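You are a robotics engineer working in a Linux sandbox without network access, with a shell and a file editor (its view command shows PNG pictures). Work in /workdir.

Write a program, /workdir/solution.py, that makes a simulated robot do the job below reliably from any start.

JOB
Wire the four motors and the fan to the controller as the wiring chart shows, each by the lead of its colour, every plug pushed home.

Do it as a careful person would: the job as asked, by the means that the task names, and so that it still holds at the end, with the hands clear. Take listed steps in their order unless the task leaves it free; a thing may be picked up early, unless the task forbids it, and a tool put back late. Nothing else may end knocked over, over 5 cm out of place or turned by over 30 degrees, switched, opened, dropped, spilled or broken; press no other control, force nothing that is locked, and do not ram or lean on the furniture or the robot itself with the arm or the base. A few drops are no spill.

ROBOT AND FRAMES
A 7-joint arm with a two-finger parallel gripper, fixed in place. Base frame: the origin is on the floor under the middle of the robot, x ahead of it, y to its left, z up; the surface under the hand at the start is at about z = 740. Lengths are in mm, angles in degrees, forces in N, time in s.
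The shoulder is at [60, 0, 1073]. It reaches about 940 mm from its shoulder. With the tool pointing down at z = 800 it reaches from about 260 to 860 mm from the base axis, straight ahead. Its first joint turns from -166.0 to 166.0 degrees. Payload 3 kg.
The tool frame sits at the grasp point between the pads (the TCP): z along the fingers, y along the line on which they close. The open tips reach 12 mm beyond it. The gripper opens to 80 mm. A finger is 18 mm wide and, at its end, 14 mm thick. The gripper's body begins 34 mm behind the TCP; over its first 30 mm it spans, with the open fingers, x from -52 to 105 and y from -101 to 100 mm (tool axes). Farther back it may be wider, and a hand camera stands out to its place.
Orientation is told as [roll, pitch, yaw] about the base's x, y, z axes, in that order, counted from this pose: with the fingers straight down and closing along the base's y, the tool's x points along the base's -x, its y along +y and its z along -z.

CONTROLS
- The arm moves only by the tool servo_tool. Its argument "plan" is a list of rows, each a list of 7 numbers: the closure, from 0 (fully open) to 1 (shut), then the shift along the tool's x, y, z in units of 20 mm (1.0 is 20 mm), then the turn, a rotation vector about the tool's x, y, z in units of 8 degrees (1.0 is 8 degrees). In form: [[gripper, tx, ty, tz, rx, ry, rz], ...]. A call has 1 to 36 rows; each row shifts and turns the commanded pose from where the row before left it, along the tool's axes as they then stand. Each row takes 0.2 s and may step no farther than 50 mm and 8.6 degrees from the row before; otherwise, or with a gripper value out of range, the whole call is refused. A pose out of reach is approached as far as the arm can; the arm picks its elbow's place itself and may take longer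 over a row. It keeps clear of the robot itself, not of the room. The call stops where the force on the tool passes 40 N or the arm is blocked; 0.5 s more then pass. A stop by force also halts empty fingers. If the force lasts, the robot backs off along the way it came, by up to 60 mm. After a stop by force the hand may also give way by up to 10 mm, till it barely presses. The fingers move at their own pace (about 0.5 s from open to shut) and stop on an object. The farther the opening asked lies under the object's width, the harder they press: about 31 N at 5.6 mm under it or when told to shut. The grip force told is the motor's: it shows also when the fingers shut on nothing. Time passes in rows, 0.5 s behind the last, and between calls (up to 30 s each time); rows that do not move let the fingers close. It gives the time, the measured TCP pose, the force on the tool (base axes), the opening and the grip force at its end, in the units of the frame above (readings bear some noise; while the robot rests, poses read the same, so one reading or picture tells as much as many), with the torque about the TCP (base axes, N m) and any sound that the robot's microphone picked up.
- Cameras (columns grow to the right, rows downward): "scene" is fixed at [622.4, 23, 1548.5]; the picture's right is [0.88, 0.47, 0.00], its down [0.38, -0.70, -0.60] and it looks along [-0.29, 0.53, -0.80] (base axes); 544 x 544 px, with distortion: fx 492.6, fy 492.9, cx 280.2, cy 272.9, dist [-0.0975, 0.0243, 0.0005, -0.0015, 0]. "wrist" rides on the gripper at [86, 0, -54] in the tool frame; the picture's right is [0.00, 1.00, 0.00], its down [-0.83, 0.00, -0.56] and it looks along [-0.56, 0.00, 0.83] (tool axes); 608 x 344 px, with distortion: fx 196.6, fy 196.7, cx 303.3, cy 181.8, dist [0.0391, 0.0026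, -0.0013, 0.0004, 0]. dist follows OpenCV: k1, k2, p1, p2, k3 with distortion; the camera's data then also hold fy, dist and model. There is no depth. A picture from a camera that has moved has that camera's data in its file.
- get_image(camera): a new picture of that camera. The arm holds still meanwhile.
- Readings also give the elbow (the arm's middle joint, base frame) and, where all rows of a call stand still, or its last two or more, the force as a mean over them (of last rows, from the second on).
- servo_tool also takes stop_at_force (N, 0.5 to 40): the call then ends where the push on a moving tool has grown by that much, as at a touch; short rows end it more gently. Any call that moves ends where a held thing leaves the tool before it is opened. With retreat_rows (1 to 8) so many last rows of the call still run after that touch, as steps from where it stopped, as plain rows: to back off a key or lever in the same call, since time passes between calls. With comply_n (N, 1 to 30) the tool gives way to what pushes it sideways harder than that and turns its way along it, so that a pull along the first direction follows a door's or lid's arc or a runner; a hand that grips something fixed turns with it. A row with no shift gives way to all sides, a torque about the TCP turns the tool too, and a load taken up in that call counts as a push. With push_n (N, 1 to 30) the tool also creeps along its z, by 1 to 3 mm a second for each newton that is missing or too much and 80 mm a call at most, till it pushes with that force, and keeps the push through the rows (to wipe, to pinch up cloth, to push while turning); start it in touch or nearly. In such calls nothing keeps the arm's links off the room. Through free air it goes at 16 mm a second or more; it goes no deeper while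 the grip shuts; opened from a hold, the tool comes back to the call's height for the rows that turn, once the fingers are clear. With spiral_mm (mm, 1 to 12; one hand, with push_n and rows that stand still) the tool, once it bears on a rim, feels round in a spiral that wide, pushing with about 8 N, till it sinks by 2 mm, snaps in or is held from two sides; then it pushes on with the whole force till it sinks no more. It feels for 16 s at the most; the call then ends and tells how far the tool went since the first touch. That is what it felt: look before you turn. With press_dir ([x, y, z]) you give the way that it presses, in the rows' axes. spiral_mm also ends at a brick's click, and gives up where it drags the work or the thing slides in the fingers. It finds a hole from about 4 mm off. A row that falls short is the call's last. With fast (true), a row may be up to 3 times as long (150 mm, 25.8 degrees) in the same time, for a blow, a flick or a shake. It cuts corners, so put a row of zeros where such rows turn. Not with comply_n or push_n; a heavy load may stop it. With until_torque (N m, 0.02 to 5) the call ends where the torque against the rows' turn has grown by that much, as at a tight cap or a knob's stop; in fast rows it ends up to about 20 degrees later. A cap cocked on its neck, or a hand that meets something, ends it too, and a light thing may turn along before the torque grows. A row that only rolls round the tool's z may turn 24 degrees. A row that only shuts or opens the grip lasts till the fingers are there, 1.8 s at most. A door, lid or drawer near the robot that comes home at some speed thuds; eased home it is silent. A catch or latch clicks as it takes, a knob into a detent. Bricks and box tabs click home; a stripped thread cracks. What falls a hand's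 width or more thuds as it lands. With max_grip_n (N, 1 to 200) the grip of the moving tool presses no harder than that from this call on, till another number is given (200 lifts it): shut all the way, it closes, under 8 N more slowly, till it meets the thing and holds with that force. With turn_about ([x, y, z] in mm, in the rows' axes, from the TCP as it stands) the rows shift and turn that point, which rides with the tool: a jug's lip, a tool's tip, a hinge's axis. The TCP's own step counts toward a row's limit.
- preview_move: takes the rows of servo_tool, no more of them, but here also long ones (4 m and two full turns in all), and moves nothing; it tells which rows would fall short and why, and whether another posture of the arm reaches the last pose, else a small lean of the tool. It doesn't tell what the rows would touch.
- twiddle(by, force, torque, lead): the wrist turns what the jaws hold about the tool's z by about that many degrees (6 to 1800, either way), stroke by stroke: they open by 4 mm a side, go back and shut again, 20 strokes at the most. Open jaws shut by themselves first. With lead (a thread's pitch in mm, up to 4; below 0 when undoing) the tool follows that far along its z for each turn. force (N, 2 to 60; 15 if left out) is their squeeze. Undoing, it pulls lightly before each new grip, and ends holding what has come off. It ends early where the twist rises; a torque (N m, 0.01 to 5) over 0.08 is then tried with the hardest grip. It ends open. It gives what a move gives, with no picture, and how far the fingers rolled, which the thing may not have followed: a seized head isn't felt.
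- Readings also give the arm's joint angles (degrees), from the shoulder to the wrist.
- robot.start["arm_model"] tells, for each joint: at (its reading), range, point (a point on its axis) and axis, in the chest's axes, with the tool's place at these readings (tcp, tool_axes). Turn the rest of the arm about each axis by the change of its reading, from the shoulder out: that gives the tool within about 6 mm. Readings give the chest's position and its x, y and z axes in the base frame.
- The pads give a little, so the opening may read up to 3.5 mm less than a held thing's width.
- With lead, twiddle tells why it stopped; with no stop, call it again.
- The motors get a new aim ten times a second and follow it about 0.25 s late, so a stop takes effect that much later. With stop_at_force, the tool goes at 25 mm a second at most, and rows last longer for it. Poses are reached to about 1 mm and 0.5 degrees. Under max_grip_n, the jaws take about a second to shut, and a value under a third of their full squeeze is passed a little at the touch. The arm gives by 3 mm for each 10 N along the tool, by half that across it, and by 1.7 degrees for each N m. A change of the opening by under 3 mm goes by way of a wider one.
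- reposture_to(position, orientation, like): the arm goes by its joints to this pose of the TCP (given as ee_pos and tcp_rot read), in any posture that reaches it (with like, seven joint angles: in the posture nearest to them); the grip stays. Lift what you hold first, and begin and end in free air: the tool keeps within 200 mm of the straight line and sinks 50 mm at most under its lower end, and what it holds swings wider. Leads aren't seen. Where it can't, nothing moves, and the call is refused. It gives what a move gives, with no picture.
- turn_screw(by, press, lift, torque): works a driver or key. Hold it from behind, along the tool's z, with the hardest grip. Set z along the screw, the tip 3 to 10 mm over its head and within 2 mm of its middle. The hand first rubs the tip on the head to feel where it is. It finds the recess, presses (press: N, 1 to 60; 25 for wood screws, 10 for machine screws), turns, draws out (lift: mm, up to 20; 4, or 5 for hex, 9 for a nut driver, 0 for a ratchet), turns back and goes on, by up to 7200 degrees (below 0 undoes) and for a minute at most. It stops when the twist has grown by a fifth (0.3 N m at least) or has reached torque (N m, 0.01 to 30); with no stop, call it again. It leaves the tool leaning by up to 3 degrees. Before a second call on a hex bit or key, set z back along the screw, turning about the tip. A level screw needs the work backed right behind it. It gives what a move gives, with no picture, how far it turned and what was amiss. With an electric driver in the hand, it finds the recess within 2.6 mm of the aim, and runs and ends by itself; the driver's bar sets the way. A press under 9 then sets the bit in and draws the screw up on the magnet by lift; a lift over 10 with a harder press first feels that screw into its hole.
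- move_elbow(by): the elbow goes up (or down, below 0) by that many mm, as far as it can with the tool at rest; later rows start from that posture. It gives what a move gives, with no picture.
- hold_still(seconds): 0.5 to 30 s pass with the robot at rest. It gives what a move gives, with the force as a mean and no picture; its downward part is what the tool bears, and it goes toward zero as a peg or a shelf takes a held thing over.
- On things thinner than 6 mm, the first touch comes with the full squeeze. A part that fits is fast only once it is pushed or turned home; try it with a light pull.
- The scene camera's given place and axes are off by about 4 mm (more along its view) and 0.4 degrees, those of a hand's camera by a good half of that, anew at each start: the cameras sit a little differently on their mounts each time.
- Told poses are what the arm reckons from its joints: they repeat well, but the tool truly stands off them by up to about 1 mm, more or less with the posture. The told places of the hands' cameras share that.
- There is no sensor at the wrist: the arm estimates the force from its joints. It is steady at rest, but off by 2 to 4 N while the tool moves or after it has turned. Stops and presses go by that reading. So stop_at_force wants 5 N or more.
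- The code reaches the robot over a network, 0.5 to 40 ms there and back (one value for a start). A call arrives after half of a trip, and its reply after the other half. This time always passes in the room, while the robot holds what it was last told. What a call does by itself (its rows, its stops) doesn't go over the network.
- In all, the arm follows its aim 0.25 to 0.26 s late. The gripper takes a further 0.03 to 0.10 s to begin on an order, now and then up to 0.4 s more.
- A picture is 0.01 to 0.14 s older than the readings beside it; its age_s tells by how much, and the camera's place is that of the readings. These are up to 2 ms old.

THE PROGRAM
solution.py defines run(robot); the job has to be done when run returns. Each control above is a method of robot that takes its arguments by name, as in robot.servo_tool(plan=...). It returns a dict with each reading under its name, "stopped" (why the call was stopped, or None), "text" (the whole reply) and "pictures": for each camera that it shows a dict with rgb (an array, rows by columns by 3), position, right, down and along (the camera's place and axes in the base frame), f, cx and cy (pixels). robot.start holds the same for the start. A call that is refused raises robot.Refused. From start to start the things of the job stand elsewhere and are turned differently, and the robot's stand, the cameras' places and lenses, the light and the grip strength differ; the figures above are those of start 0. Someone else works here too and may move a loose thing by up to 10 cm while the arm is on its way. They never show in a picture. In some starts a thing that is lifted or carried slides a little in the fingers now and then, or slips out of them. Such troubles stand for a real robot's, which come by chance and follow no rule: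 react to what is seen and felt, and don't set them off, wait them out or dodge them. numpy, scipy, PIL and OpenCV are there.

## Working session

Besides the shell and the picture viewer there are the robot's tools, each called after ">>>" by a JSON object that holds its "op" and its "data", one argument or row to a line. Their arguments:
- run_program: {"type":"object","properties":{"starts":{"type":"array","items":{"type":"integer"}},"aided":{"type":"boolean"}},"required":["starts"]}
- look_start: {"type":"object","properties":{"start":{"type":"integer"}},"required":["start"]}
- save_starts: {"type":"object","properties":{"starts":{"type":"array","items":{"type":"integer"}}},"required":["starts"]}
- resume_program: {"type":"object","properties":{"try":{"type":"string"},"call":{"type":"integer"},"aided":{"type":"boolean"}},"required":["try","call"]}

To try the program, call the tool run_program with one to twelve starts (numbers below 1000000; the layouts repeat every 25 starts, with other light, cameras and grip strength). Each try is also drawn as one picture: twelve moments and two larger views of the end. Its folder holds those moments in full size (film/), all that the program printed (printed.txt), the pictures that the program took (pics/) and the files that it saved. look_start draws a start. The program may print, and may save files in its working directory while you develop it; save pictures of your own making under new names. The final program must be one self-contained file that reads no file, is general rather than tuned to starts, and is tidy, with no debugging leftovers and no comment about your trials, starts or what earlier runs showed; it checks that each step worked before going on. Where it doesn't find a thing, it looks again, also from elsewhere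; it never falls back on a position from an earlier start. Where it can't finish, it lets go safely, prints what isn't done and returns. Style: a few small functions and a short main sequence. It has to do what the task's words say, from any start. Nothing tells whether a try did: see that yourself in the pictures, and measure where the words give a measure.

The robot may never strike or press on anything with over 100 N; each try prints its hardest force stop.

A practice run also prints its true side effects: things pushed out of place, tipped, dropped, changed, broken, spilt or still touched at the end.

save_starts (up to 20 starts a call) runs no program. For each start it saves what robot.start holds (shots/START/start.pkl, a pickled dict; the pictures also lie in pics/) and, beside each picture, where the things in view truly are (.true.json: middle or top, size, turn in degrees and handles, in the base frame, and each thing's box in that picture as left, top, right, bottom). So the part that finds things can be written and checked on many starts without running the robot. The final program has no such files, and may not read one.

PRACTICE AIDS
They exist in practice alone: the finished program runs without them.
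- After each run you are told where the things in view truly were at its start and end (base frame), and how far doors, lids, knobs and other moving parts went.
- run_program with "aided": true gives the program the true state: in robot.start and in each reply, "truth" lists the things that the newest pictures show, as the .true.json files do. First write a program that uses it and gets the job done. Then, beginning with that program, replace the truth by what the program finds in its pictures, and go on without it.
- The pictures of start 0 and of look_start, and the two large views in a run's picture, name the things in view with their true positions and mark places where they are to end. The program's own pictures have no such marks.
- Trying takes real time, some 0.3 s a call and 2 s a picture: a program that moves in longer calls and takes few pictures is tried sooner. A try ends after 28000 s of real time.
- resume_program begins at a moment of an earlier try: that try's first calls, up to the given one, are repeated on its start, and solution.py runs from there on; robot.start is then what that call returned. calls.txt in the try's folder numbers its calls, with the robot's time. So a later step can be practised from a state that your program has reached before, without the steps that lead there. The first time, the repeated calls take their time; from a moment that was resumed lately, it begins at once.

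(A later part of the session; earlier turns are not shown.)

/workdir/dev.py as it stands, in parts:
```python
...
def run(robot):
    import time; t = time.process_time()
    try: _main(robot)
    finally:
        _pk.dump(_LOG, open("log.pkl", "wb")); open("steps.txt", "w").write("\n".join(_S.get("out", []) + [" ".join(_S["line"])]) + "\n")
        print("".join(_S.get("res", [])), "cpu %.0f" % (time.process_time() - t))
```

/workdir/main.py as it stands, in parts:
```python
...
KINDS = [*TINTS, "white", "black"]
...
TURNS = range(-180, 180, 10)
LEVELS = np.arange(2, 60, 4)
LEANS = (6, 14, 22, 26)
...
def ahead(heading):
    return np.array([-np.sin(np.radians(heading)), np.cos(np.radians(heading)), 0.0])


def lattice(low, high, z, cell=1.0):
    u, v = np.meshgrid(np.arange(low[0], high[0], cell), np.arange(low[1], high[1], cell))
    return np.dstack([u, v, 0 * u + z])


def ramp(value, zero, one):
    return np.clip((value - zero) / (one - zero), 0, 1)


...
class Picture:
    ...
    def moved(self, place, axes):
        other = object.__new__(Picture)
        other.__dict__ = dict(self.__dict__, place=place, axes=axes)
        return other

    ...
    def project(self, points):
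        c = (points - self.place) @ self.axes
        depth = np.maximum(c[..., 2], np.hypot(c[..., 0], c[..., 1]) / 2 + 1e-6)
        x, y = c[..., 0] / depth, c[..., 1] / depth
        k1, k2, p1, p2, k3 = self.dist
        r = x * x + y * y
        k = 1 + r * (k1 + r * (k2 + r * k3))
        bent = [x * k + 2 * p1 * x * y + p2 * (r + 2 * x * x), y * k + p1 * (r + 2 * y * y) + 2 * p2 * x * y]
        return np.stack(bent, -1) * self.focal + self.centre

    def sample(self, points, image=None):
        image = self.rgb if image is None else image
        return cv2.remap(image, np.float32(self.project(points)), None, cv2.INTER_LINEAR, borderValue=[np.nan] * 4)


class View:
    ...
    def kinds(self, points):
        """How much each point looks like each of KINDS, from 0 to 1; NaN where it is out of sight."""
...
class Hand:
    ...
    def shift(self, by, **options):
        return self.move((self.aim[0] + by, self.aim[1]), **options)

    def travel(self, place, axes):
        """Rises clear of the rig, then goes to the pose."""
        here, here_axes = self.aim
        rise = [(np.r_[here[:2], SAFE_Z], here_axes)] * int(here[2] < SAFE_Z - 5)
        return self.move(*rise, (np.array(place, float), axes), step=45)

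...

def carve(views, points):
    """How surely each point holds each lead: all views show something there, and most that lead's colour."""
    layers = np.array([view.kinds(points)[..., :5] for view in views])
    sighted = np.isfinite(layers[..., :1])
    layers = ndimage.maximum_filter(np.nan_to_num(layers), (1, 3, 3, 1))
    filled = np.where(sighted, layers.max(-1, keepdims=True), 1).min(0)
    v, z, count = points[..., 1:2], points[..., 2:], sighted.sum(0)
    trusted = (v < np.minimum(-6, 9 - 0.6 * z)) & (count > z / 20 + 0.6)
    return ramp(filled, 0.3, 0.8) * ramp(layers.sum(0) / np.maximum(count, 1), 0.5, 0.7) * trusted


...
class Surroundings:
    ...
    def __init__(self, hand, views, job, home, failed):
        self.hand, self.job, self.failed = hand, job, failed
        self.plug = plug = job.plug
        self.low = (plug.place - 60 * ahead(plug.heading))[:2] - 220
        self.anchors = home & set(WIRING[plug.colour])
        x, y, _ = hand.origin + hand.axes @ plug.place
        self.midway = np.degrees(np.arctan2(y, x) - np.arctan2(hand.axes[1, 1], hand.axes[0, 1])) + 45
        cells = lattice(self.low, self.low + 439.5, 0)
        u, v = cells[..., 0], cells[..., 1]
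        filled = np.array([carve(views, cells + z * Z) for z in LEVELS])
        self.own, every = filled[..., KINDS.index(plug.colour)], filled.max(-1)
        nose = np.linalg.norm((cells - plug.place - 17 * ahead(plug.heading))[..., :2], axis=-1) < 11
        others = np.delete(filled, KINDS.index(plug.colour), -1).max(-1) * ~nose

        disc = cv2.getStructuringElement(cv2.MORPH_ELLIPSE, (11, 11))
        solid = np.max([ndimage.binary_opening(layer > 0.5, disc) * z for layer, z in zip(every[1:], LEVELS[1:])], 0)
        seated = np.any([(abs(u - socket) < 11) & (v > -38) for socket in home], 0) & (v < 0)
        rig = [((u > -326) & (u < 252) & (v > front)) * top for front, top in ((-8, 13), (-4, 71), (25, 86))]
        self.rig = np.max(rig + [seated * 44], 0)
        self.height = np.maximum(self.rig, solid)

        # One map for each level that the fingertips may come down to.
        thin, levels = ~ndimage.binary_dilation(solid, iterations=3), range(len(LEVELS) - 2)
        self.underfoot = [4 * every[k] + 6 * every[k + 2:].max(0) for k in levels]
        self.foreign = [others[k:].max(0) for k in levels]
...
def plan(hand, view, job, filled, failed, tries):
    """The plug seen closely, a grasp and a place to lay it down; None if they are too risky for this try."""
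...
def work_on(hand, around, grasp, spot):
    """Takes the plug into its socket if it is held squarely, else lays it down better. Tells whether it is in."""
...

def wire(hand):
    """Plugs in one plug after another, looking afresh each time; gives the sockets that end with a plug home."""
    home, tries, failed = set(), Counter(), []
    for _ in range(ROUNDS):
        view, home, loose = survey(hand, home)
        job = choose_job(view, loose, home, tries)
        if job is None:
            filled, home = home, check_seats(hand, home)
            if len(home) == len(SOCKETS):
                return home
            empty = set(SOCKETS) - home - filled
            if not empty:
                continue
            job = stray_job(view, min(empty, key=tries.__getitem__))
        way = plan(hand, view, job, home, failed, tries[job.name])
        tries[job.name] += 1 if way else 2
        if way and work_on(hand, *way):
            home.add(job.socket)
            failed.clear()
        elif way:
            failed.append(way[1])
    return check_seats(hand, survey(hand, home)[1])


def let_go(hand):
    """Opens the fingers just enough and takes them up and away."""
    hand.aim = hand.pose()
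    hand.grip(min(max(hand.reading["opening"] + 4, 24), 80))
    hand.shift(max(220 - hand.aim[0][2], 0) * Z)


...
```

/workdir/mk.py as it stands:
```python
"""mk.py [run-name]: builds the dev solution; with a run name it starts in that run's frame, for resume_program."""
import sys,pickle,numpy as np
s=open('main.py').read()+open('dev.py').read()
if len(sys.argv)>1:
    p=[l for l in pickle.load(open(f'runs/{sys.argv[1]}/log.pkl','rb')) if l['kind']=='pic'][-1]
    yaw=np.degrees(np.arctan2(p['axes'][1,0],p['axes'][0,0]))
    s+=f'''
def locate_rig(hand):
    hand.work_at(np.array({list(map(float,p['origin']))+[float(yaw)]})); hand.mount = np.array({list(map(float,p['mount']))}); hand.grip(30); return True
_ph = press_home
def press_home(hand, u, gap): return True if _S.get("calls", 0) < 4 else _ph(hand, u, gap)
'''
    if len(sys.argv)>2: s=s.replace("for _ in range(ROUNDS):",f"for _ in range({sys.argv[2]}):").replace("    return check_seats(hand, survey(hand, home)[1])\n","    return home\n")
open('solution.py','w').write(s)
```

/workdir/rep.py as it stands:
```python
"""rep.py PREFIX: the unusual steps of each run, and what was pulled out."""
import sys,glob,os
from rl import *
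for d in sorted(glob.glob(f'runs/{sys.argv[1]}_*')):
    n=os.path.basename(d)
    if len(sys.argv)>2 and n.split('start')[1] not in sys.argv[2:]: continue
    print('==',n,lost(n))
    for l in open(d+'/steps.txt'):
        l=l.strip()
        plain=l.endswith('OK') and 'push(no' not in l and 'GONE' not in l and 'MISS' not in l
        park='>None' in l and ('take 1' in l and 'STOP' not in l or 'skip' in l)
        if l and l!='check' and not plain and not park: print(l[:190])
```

```bash
cd /workdir && python - <<'EOF'
s=open('main.py').read()
a='''    hand.shift(max(220 - hand.aim[0][2], 0) * Z)
'''
assert a in s
s=s.replace(a,'''    hand.travel(hand.aim[0] + [0, -80, 170], hand.aim[1])
''')
open('main.py','w').write(s)
EOF
python t12.py 019_start196:20 019_start221:8 019_start181:3 019_start146:10 > tmp/new.txt; cp main.py main_v6.py; cp main_v5c.py main.py; python t12.py 019_start196:20 019_start221:8 019_start181:3 019_start146:10 > tmp/old.txt; cp main_v6.py main.py; cat tmp/old.txt tmp/new.txt; python mk.py; python -c "import solution"
```

```text
20 y>None 3 ('G0.1', array([-284. , -115.9,   14.2]), 31, 'spot0.3', array([-324. , -115.9,   14.4])) t 4.1 0.3
8 g>None 6 ('G2.5', array([ 115. , -231.2,   12.4]), 22, 'spot0.8', array([  47.4, -249.3,   14.4])) t 7.1 1.4
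3 g>None 3 ('G0.4', array([202. , -36.4,  15.8]), 31, 'spot0.9', array([237., -97.,  16.])) t 3.8 0.2
10 r>0 3 ('G1.2', array([ -34.1, -132.8,   14.2]), 26, 'spot3.0', array([-115.4, -214.2,   14.4])) t 3.8 0.2
20 y>None 3 ('G0.1', array([-284. , -115.9,   14.2]), 31, 'spot0.3', array([-324. , -115.9,   14.4])) t 5.6 0.5
8 g>None 6 ('G2.5', array([ 115. , -231.2,   12.4]), 22, 'spot0.8', array([  47.4, -249.3,   14.4])) t 8.4 2.5
3 g>None 3 ('G0.4', array([202. , -36.4,  15.8]), 31, 'spot0.9', array([237., -97.,  16.])) t 4.7 0.3
10 r>0 3 ('G1.2', array([ -34.1, -132.8,   14.2]), 26, 'spot3.0', array([-115.4, -214.2,   14.4])) t 5.0 0.3
```

>>> {"op": "run_program", "data": {
  "starts": [250,251,252,253,254,255,258,259,261,262,265,266],
  "aided": true
}}

```text
start 250: the program did not end by itself; ended at 46 s after 34 calls; force stops 0; side effects: none; picture: runs/023_start250/film.png
truly, at the start (base frame, mm): red lead middle [219.0, 605.0, 743.0]; red plug middle [309.0, 670.0, 745.0], turned -67.0 degrees; red plug middle [328.0, 625.0, 745.0], turned -67.0 degrees; yellow lead middle [144.0, 706.0, 743.0]; yellow plug middle [208.0, 798.0, 745.0], turned -47.0 degrees; yellow plug middle [240.0, 763.0, 745.0], turned -47.0 degrees; blue lead middle [289.0, 469.0, 743.0]; blue plug middle [345.0, 566.0, 745.0], turned -43.0 degrees; blue plug middle [380.0, 533.0, 745.0], turned -43.0 degrees; green lead middle [554.0, 277.0, 743.0]; green plug middle [578.0, 386.0, 745.0], turned -25.0 degrees; green plug middle [622.0, 366.0, 745.0], turned -25.0 degrees; white lead middle [327.0, 398.0, 743.0]; white plug middle [392.0, 489.0, 745.0], turned -48.0 degrees; white plug middle [424.0, 454.0, 745.0], turned -48.0 degrees
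truly, at the end (base frame, mm): red lead middle [219.0, 605.0, 743.0]; red plug middle [309.0, 670.0, 745.0], turned -67.0 degrees; red plug middle [328.0, 625.0, 745.0], turned -67.0 degrees; yellow lead middle [144.0, 706.0, 743.0]; yellow plug middle [208.0, 798.0, 745.0], turned -47.0 degrees; yellow plug middle [240.0, 763.0, 745.0], turned -47.0 degrees; blue lead middle [253.0, 456.0, 743.0]; blue plug middle [331.0, 547.0, 745.0], turned -49.0 degrees; blue plug middle [347.0, 498.0, 745.0], turned -45.0 degrees; green lead middle [554.0, 277.0, 743.0]; green plug middle [578.0, 386.0, 745.0], turned -25.0 degrees; green plug middle [622.0, 366.0, 745.0], turned -25.0 degrees; white lead middle [327.0, 398.0, 743.0]; white plug middle [392.0, 489.0, 745.0], turned -48.0 degrees; white plug middle [424.0, 454.0, 745.0], turned -48.0 degrees; white comb middle [103.0, 859.0, 748.0], turned -40.0 degrees

start 251: the program ran to its end; ended at 625 s after 305 calls; force stops 0; side effects: none; picture: runs/023_start251/film.png
truly, at the start (base frame, mm): red lead middle [208.0, 549.0, 743.0]; red plug middle [299.0, 613.0, 745.0], turned -67.0 degrees; red plug middle [317.0, 569.0, 745.0], turned -67.0 degrees; yellow lead middle [108.0, 612.0, 743.0]; yellow plug middle [199.0, 678.0, 745.0], turned -67.0 degrees; yellow plug middle [218.0, 634.0, 745.0], turned -67.0 degrees; blue lead middle [304.0, 422.0, 743.0]; blue plug middle [360.0, 518.0, 745.0], turned -43.0 degrees; blue plug middle [395.0, 485.0, 745.0], turned -43.0 degrees; green lead middle [424.0, 183.0, 742.0]; green plug middle [444.0, 293.0, 745.0], turned -23.0 degrees; green plug middle [489.0, 275.0, 745.0], turned -23.0 degrees; white lead middle [462.0, 349.0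, 743.0]; white plug middle [541.0, 423.0, 745.0], turned -53.0 degrees; white plug middle [571.0, 385.0, 745.0], turned -53.0 degrees
truly, at the end (base frame, mm): red lead middle [323.0, 567.0, 759.0]; red plug middle [275.0, 720.0, 776.0], turned -45.0 degrees; red plug middle [476.0, 519.0, 776.0], turned -45.0 degrees; yellow lead middle [298.0, 550.0, 759.0]; yellow plug middle [323.0, 672.0, 776.0], turned -45.0 degrees; yellow plug middle [420.0, 575.0, 776.0], turned -45.0 degrees; blue lead middle [334.0, 511.0, 760.0]; blue plug middle [371.0, 624.0, 776.0], turned -45.0 degrees; blue plug middle [448.0, 547.0, 776.0], turned -45.0 degrees; green lead middle [481.0, 362.0, 760.0]; green plug middle [533.0, 462.0, 776.0], turned -45.0 degrees; green plug middle [577.0, 418.0, 776.0], turned -45.0 degrees; white lead middle [490.0, 363.0, 760.0]; white plug middle [505.0, 490.0, 776.0], turned -45.0 degrees; white plug middle [625.0, 370.0, 776.0], turned -45.0 degrees; bed carriage middle [675.0, 117.0, 768.0], turned -45.0 degrees
b'b'y'g'RRYYBBWWGG[10] cpu 90

start 252: the program did not end by itself; ended at 72 s after 50 calls; force stops 0; side effects: none; picture: runs/023_start252/film.png
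truly, at the start (base frame, mm): red lead middle [194.0, 524.0, 743.0]; red plug middle [221.0, 630.0, 745.0], turned -25.0 degrees; red plug middle [264.0, 612.0, 745.0], turned -27.0 degrees; yellow lead middle [73.0, 655.0, 743.0]; yellow plug middle [148.0, 738.0, 745.0], turned -55.0 degrees; yellow plug middle [176.0, 699.0, 745.0], turned -55.0 degrees; blue lead middle [236.0, 443.0, 759.0]; blue plug middle [304.0, 529.0, 748.0], turned 117.0 degrees; blue plug middle [313.0, 515.0, 749.0], turned 40.0 degrees; green lead middle [430.0, 301.0, 743.0]; green plug middle [461.0, 409.0, 745.0], turned -28.0 degrees; green plug middle [503.0, 386.0, 745.0], turned -28.0 degrees; white lead middle [324.0, 451.0, 743.0]; white plug middle [411.0, 522.0, 745.0], turned -61.0 degrees; white plug middle [432.0, 479.0, 745.0], turned -63.0 degrees
truly, at the end (base frame, mm): red lead middle [194.0, 524.0, 743.0]; red plug middle [221.0, 630.0, 745.0], turned -25.0 degrees; red plug middle [264.0, 612.0, 745.0], turned -27.0 degrees; yellow lead middle [24.0, 632.0, 743.0]; blue lead middle [236.0, 443.0, 759.0]; blue plug middle [304.0, 529.0, 748.0], turned 117.0 degrees; blue plug middle [313.0, 515.0, 749.0], turned 40.0 degrees; green lead middle [430.0, 301.0, 743.0]; green plug middle [461.0, 409.0, 745.0], turned -28.0 degrees; green plug middle [503.0, 386.0, 745.0], turned -28.0 degrees; white lead middle [324.0, 451.0, 743.0]; white plug middle [411.0, 522.0, 745.0], turned -61.0 degrees; white plug middle [432.0, 479.0, 745.0], turned -63.0 degrees; bed carriage middle [605.0, 187.0, 768.0], turned -45.0 degrees; carriage rest middle [605.0, 187.0, 749.0], turned -45.0 degrees; cable bracket middle [724.0, 300.0, 747.0], turned -45.0 degrees

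start 253: the program ran to its end; ended at 672 s after 321 calls; force stops 2, the hardest at 40 N; side effects: none; picture: runs/023_start253/film.png
truly, at the start (base frame, mm): red lead middle [173.0, 477.0, 743.0]; red plug middle [232.0, 571.0, 745.0], turned -44.0 degrees; red plug middle [267.0, 538.0, 745.0], turned -44.0 degrees; yellow lead middle [70.0, 515.0, 743.0]; yellow plug middle [129.0, 610.0, 745.0], turned -44.0 degrees; yellow plug middle [163.0, 577.0, 745.0], turned -44.0 degrees; blue lead middle [333.0, 355.0, 743.0]; blue plug middle [344.0, 466.0, 745.0], turned -17.0 degrees; blue plug middle [390.0, 451.0, 745.0], turned -18.0 degrees; green lead middle [491.0, 233.0, 743.0]; green plug middle [582.0, 298.0, 745.0], turned -67.0 degrees; green plug middle [601.0, 254.0, 745.0], turned -67.0 degrees; white lead middle [363.0, 270.0, 743.0]; white plug middle [421.0, 366.0, 745.0], turned -42.0 degrees; white plug middle [455.0, 333.0, 745.0], turned -44.0 degrees; orange pulley middle [-49.0, 636.0, 748.0], turned -45.0 degrees
truly, at the end (base frame, mm): red lead middle [287.0, 531.0, 759.0]; red plug middle [239.0, 685.0, 776.0], turned -45.0 degrees; red plug middle [441.0, 484.0, 776.0], turned -45.0 degrees; yellow lead middle [262.0, 515.0, 759.0]; yellow plug middle [287.0, 637.0, 776.0], turned -45.0 degrees; yellow plug middle [384.0, 540.0, 776.0], turned -45.0 degrees; blue lead middle [298.0, 476.0, 759.0]; blue plug middle [336.0, 589.0, 776.0], turned -45.0 degrees; blue plug middle [412.0, 512.0, 776.0], turned -45.0 degrees; green lead middle [442.0, 330.0, 760.0]; green plug middle [497.0, 427.0, 776.0], turned -45.0 degrees; green plug middle [541.0, 383.0, 776.0], turned -45.0 degrees; white lead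 middle [458.0, 323.0, 759.0]; white plug middle [469.0, 455.0, 776.0], turned -45.0 degrees; white plug middle [589.0, 335.0, 776.0], turned -45.0 degrees; bed carriage middle [640.0, 81.0, 768.0], turned -45.0 degrees
b'b'g'Rb'RYYBBWg'WGG[10] cpu 97

start 254: the program did not end by itself; ended at 425 s after 264 calls; force stops 0; side effects: none; picture: runs/023_start254/film.png
truly, at the start (base frame, mm): red lead middle [167.0, 616.0, 744.0]; red plug middle [273.0, 694.0, 745.0], turned -64.0 degrees; red plug middle [261.0, 524.0, 745.0], turned -122.0 degrees; yellow lead middle [167.0, 624.0, 745.0]; yellow plug middle [228.0, 733.0, 746.0], turned -42.0 degrees; yellow plug middle [275.0, 645.0, 745.0], turned -54.0 degrees; blue lead middle [309.0, 393.0, 743.0]; blue plug middle [384.0, 476.0, 745.0], turned -55.0 degrees; blue plug middle [412.0, 437.0, 745.0], turned -55.0 degrees; green lead middle [442.0, 281.0, 743.0]; green plug middle [528.0, 352.0, 745.0], turned -63.0 degrees; green plug middle [550.0, 310.0, 745.0], turned -63.0 degrees; white lead middle [381.0, 322.0, 743.0]; white plug middle [446.0, 413.0, 745.0], turned -49.0 degrees; white plug middle [478.0, 377.0, 745.0], turned -49.0 degrees
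truly, at the end (base frame, mm): red lead middle [322.0, 567.0, 762.0]; red plug middle [476.0, 519.0, 776.0], turned -46.0 degrees; yellow lead middle [280.0, 572.0, 757.0]; yellow plug middle [323.0, 672.0, 776.0], turned -45.0 degrees; yellow plug middle [414.0, 577.0, 776.0], turned -64.0 degrees; blue lead middle [334.0, 511.0, 760.0]; blue plug middle [371.0, 624.0, 776.0], turned -45.0 degrees; blue plug middle [448.0, 547.0, 776.0], turned -45.0 degrees; green lead middle [407.0, 171.0, 742.0]; green plug middle [460.0, 264.0, 745.0], turned -45.0 degrees; green plug middle [502.0, 237.0, 745.0], turned -48.0 degrees; white lead middle [495.0, 305.0, 755.0]; white plug middle [451.0, 422.0, 745.0], turned -6.0 degrees; white plug middle [625.0, 370.0, 776.0], turned -45.0 degrees; bed carriage middle [675.0, 117.0, 768.0], turned -45.0 degrees; carriage rest middle [675.0, 117.0, 749.0], turned -45.0 degrees

start 255: the program ran to its end; ended at 595 s after 360 calls; force stops 0; side effects: none; picture: runs/023_start255/film.png
truly, at the start (base frame, mm): red lead middle [213.0, 518.0, 743.0]; red plug middle [309.0, 574.0, 745.0], turned -72.0 degrees; red plug middle [324.0, 528.0, 746.0], turned -72.0 degrees; yellow lead middle [142.0, 651.0, 743.0]; yellow plug middle [208.0, 741.0, 745.0], turned -49.0 degrees; yellow plug middle [240.0, 705.0, 745.0], turned -49.0 degrees; blue lead middle [339.0, 495.0, 743.0]; blue plug middle [362.0, 607.0, 745.0], turned -47.0 degrees; blue plug middle [395.0, 572.0, 745.0], turned -47.0 degrees; green lead middle [539.0, 218.0, 743.0]; green plug middle [561.0, 328.0, 745.0], turned -24.0 degrees; green plug middle [605.0, 308.0, 745.0], turned -24.0 degrees; white lead middle [418.0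, 294.0, 743.0]; white plug middle [421.0, 406.0, 745.0], turned -14.0 degrees; white plug middle [468.0, 395.0, 745.0], turned -14.0 degrees
truly, at the end (base frame, mm): red lead middle [323.0, 567.0, 759.0]; red plug middle [275.0, 720.0, 776.0], turned -45.0 degrees; red plug middle [476.0, 519.0, 776.0], turned -45.0 degrees; yellow lead middle [296.0, 553.0, 758.0]; yellow plug middle [323.0, 672.0, 777.0], turned -45.0 degrees; yellow plug middle [420.0, 575.0, 776.0], turned -45.0 degrees; blue lead middle [358.0, 499.0, 761.0]; blue plug middle [371.0, 624.0, 776.0], turned -45.0 degrees; blue plug middle [448.0, 547.0, 776.0], turned -45.0 degrees; green lead middle [477.0, 366.0, 759.0]; green plug middle [533.0, 462.0, 776.0], turned -45.0 degrees; green plug middle [577.0, 418.0, 775.0], turned -45.0 degrees; white lead middle [494.0, 359.0, 759.0]; white plug middle [505.0, 490.0, 776.0], turned -45.0 degrees; white plug middle [625.0, 370.0, 776.0], turned -45.0 degrees; bed carriage middle [675.0, 117.0, 768.0], turned -45.0 degrees
b'b'y'b'g'g'RRYb'.YBBWWGG[10] cpu 111

start 258: the program did not end by itself; ended at 80 s after 50 calls; force stops 0; side effects: none; picture: runs/023_start258/film.png
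truly, at the start (base frame, mm): red lead middle [229.0, 500.0, 743.0]; red plug middle [288.0, 595.0, 745.0], turned -44.0 degrees; red plug middle [322.0, 561.0, 745.0], turned -44.0 degrees; yellow lead middle [177.0, 578.0, 743.0]; yellow plug middle [185.0, 690.0, 745.0], turned -17.0 degrees; yellow plug middle [231.0, 676.0, 745.0], turned -17.0 degrees; blue lead middle [381.0, 439.0, 743.0]; blue plug middle [407.0, 548.0, 745.0], turned -26.0 degrees; blue plug middle [450.0, 526.0, 745.0], turned -26.0 degrees; green lead middle [476.0, 192.0, 743.0]; green plug middle [490.0, 304.0, 745.0], turned -20.0 degrees; green plug middle [535.0, 287.0, 745.0], turned -20.0 degrees; white lead middle [482.0, 332.0, 743.0]; white plug middle [559.0, 393.0, 745.0], turned -43.0 degrees; white plug middle [595.0, 360.0, 745.0], turned -43.0 degrees; bed carriage middle [675.0, 117.0, 768.0], turned -45.0 degrees
truly, at the end (base frame, mm): red lead middle [229.0, 500.0, 743.0]; red plug middle [288.0, 595.0, 745.0], turned -44.0 degrees; red plug middle [322.0, 561.0, 745.0], turned -44.0 degrees; yellow lead middle [177.0, 578.0, 743.0]; yellow plug middle [185.0, 690.0, 745.0], turned -17.0 degrees; yellow plug middle [231.0, 676.0, 745.0], turned -17.0 degrees; blue lead middle [345.0, 339.0, 743.0]; blue plug middle [349.0, 448.0, 745.0], turned -26.0 degrees; blue plug middle [442.0, 420.0, 745.0], turned -41.0 degrees; green lead middle [476.0, 192.0, 743.0]; green plug middle [490.0, 304.0, 745.0], turned -20.0 degrees; white lead middle [482.0, 332.0, 743.0]; white comb middle [103.0, 788.0, 748.0], turned -40.0 degrees; red hook middle [158.0, 838.0, 748.0], turned -49.0 degrees; impeller middle [50.0, 728.0, 748.0], turned -35.0 degrees; orange pulley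 middle [-14.0, 672.0, 748.0], turned -45.0 degrees

start 259: the program ran to its end; ended at 596 s after 288 calls; force stops 1, the hardest at 40 N; side effects: none; picture: runs/023_start259/film.png
truly, at the start (base frame, mm): red lead middle [176.0, 648.0, 743.0]; red plug middle [253.0, 716.0, 745.0], turned -62.0 degrees; red plug middle [275.0, 674.0, 745.0], turned -62.0 degrees; yellow lead middle [16.0, 555.0, 741.0]; yellow plug middle [91.0, 638.0, 745.0], turned -55.0 degrees; yellow plug middle [119.0, 599.0, 746.0], turned -55.0 degrees; blue lead middle [182.0, 513.0, 743.0]; blue plug middle [233.0, 613.0, 745.0], turned -40.0 degrees; blue plug middle [270.0, 582.0, 745.0], turned -40.0 degrees; green lead middle [362.0, 306.0, 743.0]; green plug middle [409.0, 408.0, 745.0], turned -37.0 degrees; green plug middle [447.0, 379.0, 745.0], turned -37.0 degrees; white lead middle [356.0, 437.0, 743.0]; white plug middle [399.0, 540.0, 745.0], turned -35.0 degrees; white plug middle [438.0, 513.0, 745.0], turned -35.0 degrees
truly, at the end (base frame, mm): red lead middle [219.0, 673.0, 757.0]; red plug middle [169.0, 826.0, 776.0], turned -45.0 degrees; red plug middle [370.0, 625.0, 776.0], turned -45.0 degrees; yellow lead middle [192.0, 656.0, 759.0]; yellow plug middle [217.0, 778.0, 776.0], turned -45.0 degrees; yellow plug middle [314.0, 681.0, 776.0], turned -45.0 degrees; blue lead middle [228.0, 617.0, 760.0]; blue plug middle [265.0, 730.0, 776.0], turned -45.0 degrees; blue plug middle [342.0, 653.0, 776.0], turned -45.0 degrees; green lead middle [371.0, 472.0, 760.0]; green plug middle [427.0, 568.0, 776.0], turned -45.0 degrees; green plug middle [471.0, 524.0, 776.0], turned -45.0 degrees; white lead middle [398.0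, 519.0, 789.0]; white plug middle [399.0, 596.0, 776.0], turned -45.0 degrees; white plug middle [519.0, 476.0, 776.0], turned -45.0 degrees; bed carriage middle [569.0, 223.0, 768.0], turned -45.0 degrees
b'b'g'RRYYBBWWGG[10] cpu 85

start 261: the program did not end by itself; ended at 44 s after 34 calls; force stops 0; side effects: none; picture: runs/023_start261/film.png
truly, at the start (base frame, mm): red lead middle [156.0, 565.0, 743.0]; red plug middle [233.0, 646.0, 745.0], turned -56.0 degrees; red plug middle [259.0, 606.0, 745.0], turned -56.0 degrees; yellow lead middle [41.0, 665.0, 743.0]; yellow plug middle [125.0, 739.0, 745.0], turned -61.0 degrees; yellow plug middle [149.0, 697.0, 745.0], turned -61.0 degrees; blue lead middle [269.0, 509.0, 743.0]; blue plug middle [346.0, 590.0, 745.0], turned -56.0 degrees; blue plug middle [373.0, 550.0, 745.0], turned -56.0 degrees; green lead middle [383.0, 399.0, 743.0]; green plug middle [484.0, 449.0, 745.0], turned -76.0 degrees; green plug middle [495.0, 403.0, 745.0], turned -76.0 degrees; white lead middle [243.0, 410.0, 743.0]; white plug middle [323.0, 489.0, 745.0], turned -58.0 degrees; white plug middle [349.0, 448.0, 745.0], turned -58.0 degrees
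truly, at the end (base frame, mm): red lead middle [156.0, 565.0, 743.0]; red plug middle [233.0, 646.0, 745.0], turned -56.0 degrees; red plug middle [259.0, 606.0, 745.0], turned -56.0 degrees; yellow lead middle [24.0, 665.0, 743.0]; yellow plug middle [125.0, 739.0, 745.0], turned -61.0 degrees; yellow plug middle [130.0, 647.0, 745.0], turned -76.0 degrees; blue lead middle [269.0, 509.0, 743.0]; blue plug middle [346.0, 590.0, 745.0], turned -56.0 degrees; blue plug middle [373.0, 550.0, 745.0], turned -56.0 degrees; green lead middle [383.0, 399.0, 743.0]; green plug middle [484.0, 449.0, 745.0], turned -76.0 degrees; green plug middle [495.0, 403.0, 745.0], turned -76.0 degrees; white lead middle [243.0, 410.0, 743.0]; white plug middle [323.0, 489.0, 745.0], turned -58.0 degrees; white plug middle [349.0, 448.0, 745.0], turned -58.0 degrees; wiring chart middle [478.0, 802.0, 873.0], turned -45.0 degrees

start 262: the program ran to its end; ended at 518 s after 320 calls; force stops 0; side effects: none; picture: runs/023_start262/film.png
truly, at the start (base frame, mm): red lead middle [223.0, 646.0, 743.0]; red plug middle [318.0, 709.0, 745.0], turned -73.0 degrees; red plug middle [332.0, 663.0, 745.0], turned -73.0 degrees; yellow lead middle [107.0, 648.0, 743.0]; yellow plug middle [188.0, 726.0, 745.0], turned -59.0 degrees; yellow plug middle [213.0, 685.0, 745.0], turned -59.0 degrees; blue lead middle [344.0, 548.0, 743.0]; blue plug middle [406.0, 641.0, 745.0], turned -46.0 degrees; blue plug middle [440.0, 607.0, 745.0], turned -46.0 degrees; green lead middle [542.0, 349.0, 743.0]; green plug middle [564.0, 459.0, 745.0], turned -24.0 degrees; green plug middle [608.0, 439.0, 745.0], turned -24.0 degrees; white lead middle [453.0, 412.0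, 743.0]; white plug middle [477.0, 522.0, 745.0], turned -25.0 degrees; white plug middle [520.0, 502.0, 745.0], turned -25.0 degrees; bed carriage middle [640.0, 223.0, 768.0], turned -45.0 degrees
truly, at the end (base frame, mm): red lead middle [288.0, 673.0, 759.0]; red plug middle [239.0, 826.0, 776.0], turned -45.0 degrees; red plug middle [441.0, 625.0, 776.0], turned -45.0 degrees; yellow lead middle [262.0, 656.0, 759.0]; yellow plug middle [287.0, 778.0, 776.0], turned -45.0 degrees; yellow plug middle [384.0, 681.0, 776.0], turned -45.0 degrees; blue lead middle [299.0, 617.0, 760.0]; blue plug middle [336.0, 730.0, 776.0], turned -45.0 degrees; blue plug middle [413.0, 653.0, 776.0], turned -45.0 degrees; green lead middle [442.0, 472.0, 760.0]; green plug middle [497.0, 568.0, 776.0], turned -45.0 degrees; green plug middle [541.0, 524.0, 776.0], turned -45.0 degrees; white lead middle [458.0, 465.0, 759.0]; white plug middle [469.0, 596.0, 776.0], turned -45.0 degrees; white plug middle [590.0, 476.0, 776.0], turned -45.0 degrees; bed carriage middle [640.0, 223.0, 768.0], turned -45.0 degrees
y'y'b'b'g'RRYYBBWWGG[10] cpu 96

start 265: the program ran to its end; ended at 505 s after 304 calls; force stops 0; side effects: none; picture: runs/023_start265/film.png
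truly, at the start (base frame, mm): red lead middle [244.0, 410.0, 743.0]; red plug middle [284.0, 514.0, 746.0], turned -33.0 degrees; red plug middle [324.0, 488.0, 745.0], turned -33.0 degrees; yellow lead middle [155.0, 554.0, 743.0]; yellow plug middle [169.0, 665.0, 745.0], turned -18.0 degrees; yellow plug middle [214.0, 650.0, 745.0], turned -20.0 degrees; blue lead middle [248.0, 539.0, 743.0]; blue plug middle [336.0, 608.0, 745.0], turned -65.0 degrees; blue plug middle [356.0, 565.0, 745.0], turned -65.0 degrees; green lead middle [471.0, 273.0, 743.0]; green plug middle [566.0, 332.0, 745.0], turned -70.0 degrees; green plug middle [582.0, 287.0, 745.0], turned -70.0 degrees; white lead middle [432.0, 372.0, 743.0]; white plug middle [445.0, 483.0, 745.0], turned -19.0 degrees; white plug middle [490.0, 467.0, 745.0], turned -19.0 degrees; orange pulley middle [-14.0, 672.0, 748.0], turned -45.0 degrees
truly, at the end (base frame, mm): red lead middle [322.0, 567.0, 759.0]; red plug middle [275.0, 720.0, 776.0], turned -45.0 degrees; red plug middle [476.0, 519.0, 776.0], turned -45.0 degrees; yellow lead middle [298.0, 550.0, 760.0]; yellow plug middle [323.0, 672.0, 776.0], turned -45.0 degrees; yellow plug middle [420.0, 575.0, 776.0], turned -45.0 degrees; blue lead middle [336.0, 510.0, 758.0]; blue plug middle [371.0, 624.0, 775.0], turned -45.0 degrees; blue plug middle [448.0, 547.0, 776.0], turned -45.0 degrees; green lead middle [478.0, 365.0, 760.0]; green plug middle [533.0, 462.0, 776.0], turned -45.0 degrees; green plug middle [577.0, 418.0, 776.0], turned -45.0 degrees; white lead middle [493.0, 359.0, 759.0]; white plug middle [505.0, 490.0, 776.0], turned -45.0 degrees; white plug middle [625.0, 370.0, 776.0], turned -45.0 degrees; bed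 carriage middle [675.0, 117.0, 768.0], turned -45.0 degrees
b'b'g'g'WWRRBBYYGG[10] cpu 89

start 266: the program ran to its end; ended at 588 s after 356 calls; force stops 0; side effects: none; picture: runs/023_start266/film.png
truly, at the start (base frame, mm): red lead middle [294.0, 556.0, 743.0]; red plug middle [355.0, 650.0, 745.0], turned -45.0 degrees; red plug middle [389.0, 615.0, 745.0], turned -45.0 degrees; yellow lead middle [210.0, 621.0, 743.0]; yellow plug middle [274.0, 713.0, 745.0], turned -47.0 degrees; yellow plug middle [306.0, 678.0, 745.0], turned -47.0 degrees; blue lead middle [340.0, 417.0, 743.0]; blue plug middle [413.0, 501.0, 745.0], turned -54.0 degrees; blue plug middle [442.0, 462.0, 745.0], turned -54.0 degrees; green lead middle [615.0, 279.0, 743.0]; green plug middle [652.0, 385.0, 745.0], turned -32.0 degrees; green plug middle [693.0, 359.0, 745.0], turned -32.0 degrees; white lead middle [443.0, 410.0, 743.0]; white plug middle [499.0, 510.0, 745.0], turned -50.0 degrees; white plug middle [529.0, 473.0, 745.0], turned -50.0 degrees; bed carriage middle [711.0, 152.0, 768.0], turned -45.0 degrees
truly, at the end (base frame, mm): red lead middle [358.0, 602.0, 759.0]; red plug middle [310.0, 755.0, 776.0], turned -45.0 degrees; red plug middle [512.0, 554.0, 776.0], turned -45.0 degrees; yellow lead middle [333.0, 585.0, 759.0]; yellow plug middle [358.0, 707.0, 776.0], turned -45.0 degrees; yellow plug middle [455.0, 610.0, 776.0], turned -45.0 degrees; blue lead middle [369.0, 547.0, 760.0]; blue plug middle [406.0, 660.0, 776.0], turned -45.0 degrees; blue plug middle [483.0, 582.0, 776.0], turned -45.0 degrees; green lead middle [513.0, 401.0, 760.0]; green plug middle [568.0, 497.0, 776.0], turned -45.0 degrees; green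 plug middle [612.0, 454.0, 776.0], turned -45.0 degrees; white lead middle [535.0, 389.0, 759.0]; white plug middle [540.0, 526.0, 776.0], turned -45.0 degrees; white plug middle [660.0, 406.0, 776.0], turned -45.0 degrees; bed carriage middle [711.0, 152.0, 768.0], turned -45.0 degrees
y'y'b'.g'Rw'RYYBBWg'WGG[10] cpu 123
```

```bash
cd /workdir; for s in 250 252 254 258 261; do echo "== $s"; ls runs/023_start$s; cat runs/023_start$s/printed.txt | tail -12; tail -3 runs/023_start$s/calls.txt | cut -c1-250; done; free -m; df -h /workdir | tail -1; du -sh runs
```

```text
== 250
calls.txt
film
film.png
pics
printed.txt
solution.py
32 44.3 s get_image
33 46.5 s servo_tool
34 46.5 s get_image
== 252
calls.txt
film
film.png
pics
printed.txt
solution.py
48 70.2 s get_image
49 71.7 s servo_tool
50 71.9 s get_image
== 254
calls.txt
film
film.png
pics
printed.txt
solution.py
262 423.4 s get_image
263 424.6 s servo_tool
264 424.6 s get_image
== 258
calls.txt
film
film.png
pics
printed.txt
solution.py
48 78.2 s get_image
49 80.1 s servo_tool
50 80.1 s get_image
== 261
calls.txt
film
film.png
pics
printed.txt
solution.py
32 43.0 s get_image
33 44.2 s servo_tool
34 44.2 s get_image
               total        used        free      shared  buff/cache   available
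Mem:            3984         338        3694          13         152        3646
Swap:              0           0           0
/dev/vda        252G  4.5G   77G   6% /
3.0G	runs
```

```bash
cd /workdir && python - <<'EOF'
s=open('main.py').read()
def rep(a,b,n=1):
    global s
    assert s.count(a)==n,(a,s.count(a))
    s=s.replace(a,b)
rep('''    u, v = np.meshgrid(np.arange(low[0], high[0], cell), np.arange(low[1], high[1], cell))
    return np.dstack([u, v, 0 * u + z])
''','''    u, v = np.meshgrid(np.arange(low[0], high[0], cell), np.arange(low[1], high[1], cell))
    return np.stack([u, v, 0 * u + z], -1, dtype=np.float32)
''')
rep('''        k1, k2, p1, p2, k3 = self.dist
''','''        k1, k2, p1, p2, k3 = self.dist.tolist()
''')
rep('''        image = self.rgb if image is None else image
        return cv2.remap(image, np.float32(self.project(points)), None, cv2.INTER_LINEAR, borderValue=[np.nan] * 4)
''','''        pixels = self.moved(np.float32(self.place), np.float32(self.axes)).project(np.float32(points))
        image = self.rgb if image is None else image
        return cv2.remap(image, np.float32(pixels), None, cv2.INTER_LINEAR, borderValue=[np.nan] * 4)
''')
rep('''def carve(views, points):
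    """How surely each point holds each lead: all views show something there, and most that lead's colour."""
    layers = np.array([view.kinds(points)[..., :5] for view in views])
    sighted = np.isfinite(layers[..., :1])
    layers = ndimage.maximum_filter(np.nan_to_num(layers), (1, 3, 3, 1))
    filled = np.where(sighted, layers.max(-1, keepdims=True), 1).min(0)
    v, z, count = points[..., 1:2], points[..., 2:], sighted.sum(0)
    trusted = (v < np.minimum(-6, 9 - 0.6 * z)) & (count > z / 20 + 0.6)
    return ramp(filled, 0.3, 0.8) * ramp(layers.sum(0) / np.maximum(count, 1), 0.5, 0.7) * trusted
''','''def carve(views, points, colour):
    """How surely each point holds this lead, and another: all views show something there, and most its colour."""
    count, total, filled = np.float32([0, 0, 1])
    for view in views:
        layer = view.kinds(points)[..., :5]
        sighted = np.isfinite(layer[..., :1])
        layer = cv2.dilate(np.nan_to_num(layer), None)
        count, total = count + sighted, total + layer
        filled = np.minimum(filled, np.where(sighted, layer.max(-1, keepdims=True), 1))
    v, z, own = points[..., 1:2], points[..., 2:], KINDS.index(colour)
    trusted = (v < np.minimum(-6, 9 - 0.6 * z)) & (count > z / 20 + 0.6)
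    leads = ramp(filled, 0.3, 0.8) * ramp(total / np.maximum(count, 1), 0.5, 0.7) * trusted
    return np.float32([leads[..., own], np.delete(leads, own, -1).max(-1)])
''')
rep('''        filled = np.array([carve(views, cells + z * Z) for z in LEVELS])
        self.own, every = filled[..., KINDS.index(plug.colour)], filled.max(-1)
        nose = np.linalg.norm((cells - plug.place - 17 * ahead(plug.heading))[..., :2], axis=-1) < 11
        others = np.delete(filled, KINDS.index(plug.colour), -1).max(-1) * ~nose
''','''        self.own, others = map(np.array, zip(*(carve(views, cells + z * Z, plug.colour) for z in LEVELS)))
        every = np.maximum(self.own, others)
        others *= np.linalg.norm((cells - plug.place - 17 * ahead(plug.heading))[..., :2], axis=-1) >= 11
''')
rep('''        solid = np.max([ndimage.binary_opening(layer > 0.5, disc) * z for layer, z in zip(every[1:], LEVELS[1:])], 0)
''','''        solid = np.max([ndimage.binary_opening(layer > 0.5, disc) * z for layer, z in zip(every[1:], LEVELS[1:])], 0)
''')
rep("LEVELS = np.arange(2, 60, 4)","LEVELS = np.arange(2, 60, 4, dtype=np.float32)")
open('main.py','w').write(s)
EOF
python t16.py; python t12.py 019_start196:20 019_start221:8 019_start181:3 019_start146:10
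```

```text
loaded 97
search 177
find rss 177 now/peak [0, 14] t 2.1
inspect rss 177 now/peak [4, 11] t 2.4
maps rss 229 now/peak [49, 88] t 7.5
way rss 229 now/peak [49, 56] t 13.1
(Grasp(cost=np.float64(2.4638007231102215), place=array([ 115. , -231.2,   12.4]), heading=30, lean=6, opening=22), Spot(cost=np.float64(0.8076008912114409), place=array([  47.4, -249.3,   14.4]), axes=array([[ 0.5, -0.9, -0.1],
       [-0.9, -0.5,  0.1],
       [-0.1,  0. , -1. ]])))
20 y>None 3 ('G0.1', array([-284. , -115.9,   14.2]), 31, 'spot0.3', array([-324. , -115.9,   14.4])) t 3.0 0.2
8 g>None 6 ('G2.5', array([ 115. , -231.2,   12.4]), 22, 'spot0.8', array([  47.4, -249.3,   14.4])) t 4.2 1.3
3 g>None 3 ('G0.4', array([202. , -36.4,  15.8]), 31, 'spot0.9', array([237., -97.,  16.])) t 2.9 0.2
10 r>0 3 ('G1.2', array([ -34.1, -132.8,   14.2]), 26, 'spot3.0', array([-115.4, -214.2,   14.4])) t 3.4 0.3
```

```bash
cd /workdir && python - <<'EOF'
s=open('main.py').read()
def rep(a,b,n=1):
    global s
    assert s.count(a)==n,(a,s.count(a))
    s=s.replace(a,b)
rep('''        way = plan(hand, view, job, home, failed, tries[job.name])
        tries[job.name] += 1 if way else 2
        if way and work_on(hand, *way):
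            home.add(job.socket)
            failed.clear()
        elif way:
            failed.append(way[1])
''','''        if attempt(hand, view, job, home, failed, tries):
            home.add(job.socket)
''')
rep('''def wire(hand):''','''def attempt(hand, view, job, home, failed, tries):
    """Plans a job and carries it out, noting the try and a grasp that fell short; tells whether the plug is in."""
    way = plan(hand, view, job, home, failed, tries[job.name])
    tries[job.name] += 1 if way else 2
    if way and work_on(hand, *way):
        failed.clear()
        return True
    if way:
        failed.append(way[1])
    return False


def wire(hand):''')
open('main.py','w').write(s)
d=open('dev.py').read()
d=d.replace('''"cpu %.0f" % (time.process_time() - t))''','''"cpu %.0f" % (time.process_time() - t), "rss", __import__("resource").getrusage(0).ru_maxrss // 1024)''')
open('dev.py','w').write(d)
EOF
python mk.py; python rep.py 023 251 253 255 259 262 265 266
```

```text
== 023_start251 ([], 10)
c75 p21 g>None 136,-193,6 h20 s0.88 err 0,1,1/-2 G0.5(k10 l6 o26) STOP(touch@139,-198,16) take 15.2 dz1.8 down 23,-199,14 --
== 023_start253 ([], 10)
c89 p25 b>None 15,-131,6 h30 s0.90 err -1,0,-0/1 G0.9(k10 l6 o26) take 15.5 dz-0.7 STOP(40N@48,-186,14) down 47,-186,14 --
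c196 p53 g>None 260,-119,6 h10 s0.86 err -1,-0,-0/5 G0.2(k10 l6 o26) take 15.2 dz0.3 STOP(touch@278,-193,14) down 279,-192,14 --
== 023_start255 ([], 10)
== 023_start259 ([], 10)
c58 p17 g>None 180,-137,6 h10 s0.90 err -0,-1,1/2 G0.3(k0 l6 o26) take 15.1 dz-0.3 STOP(touch@181,-197,16) down 181,-198,14 --
check seat80=None
== 023_start262 ([], 10)
== 023_start265 ([], 10)
c26 p9 b>None -162,-47,6 h-20 s0.91 err 1,-0,1/0 G0.3(k10 l14 o31) take 15.4 dz-0.6 STOP(touch@-229,-166,17) down -229,-166,15 --
== 023_start266 ([], 10)
c125 p39 w>None 21,-50,6 h0 s0.85 err -1,1,1/5 G2.8(k20 l6 o22) L130 G2.9(k20 l6 o22) L135 take 3.1 dz-0.0 down 128,-222,14 --
```

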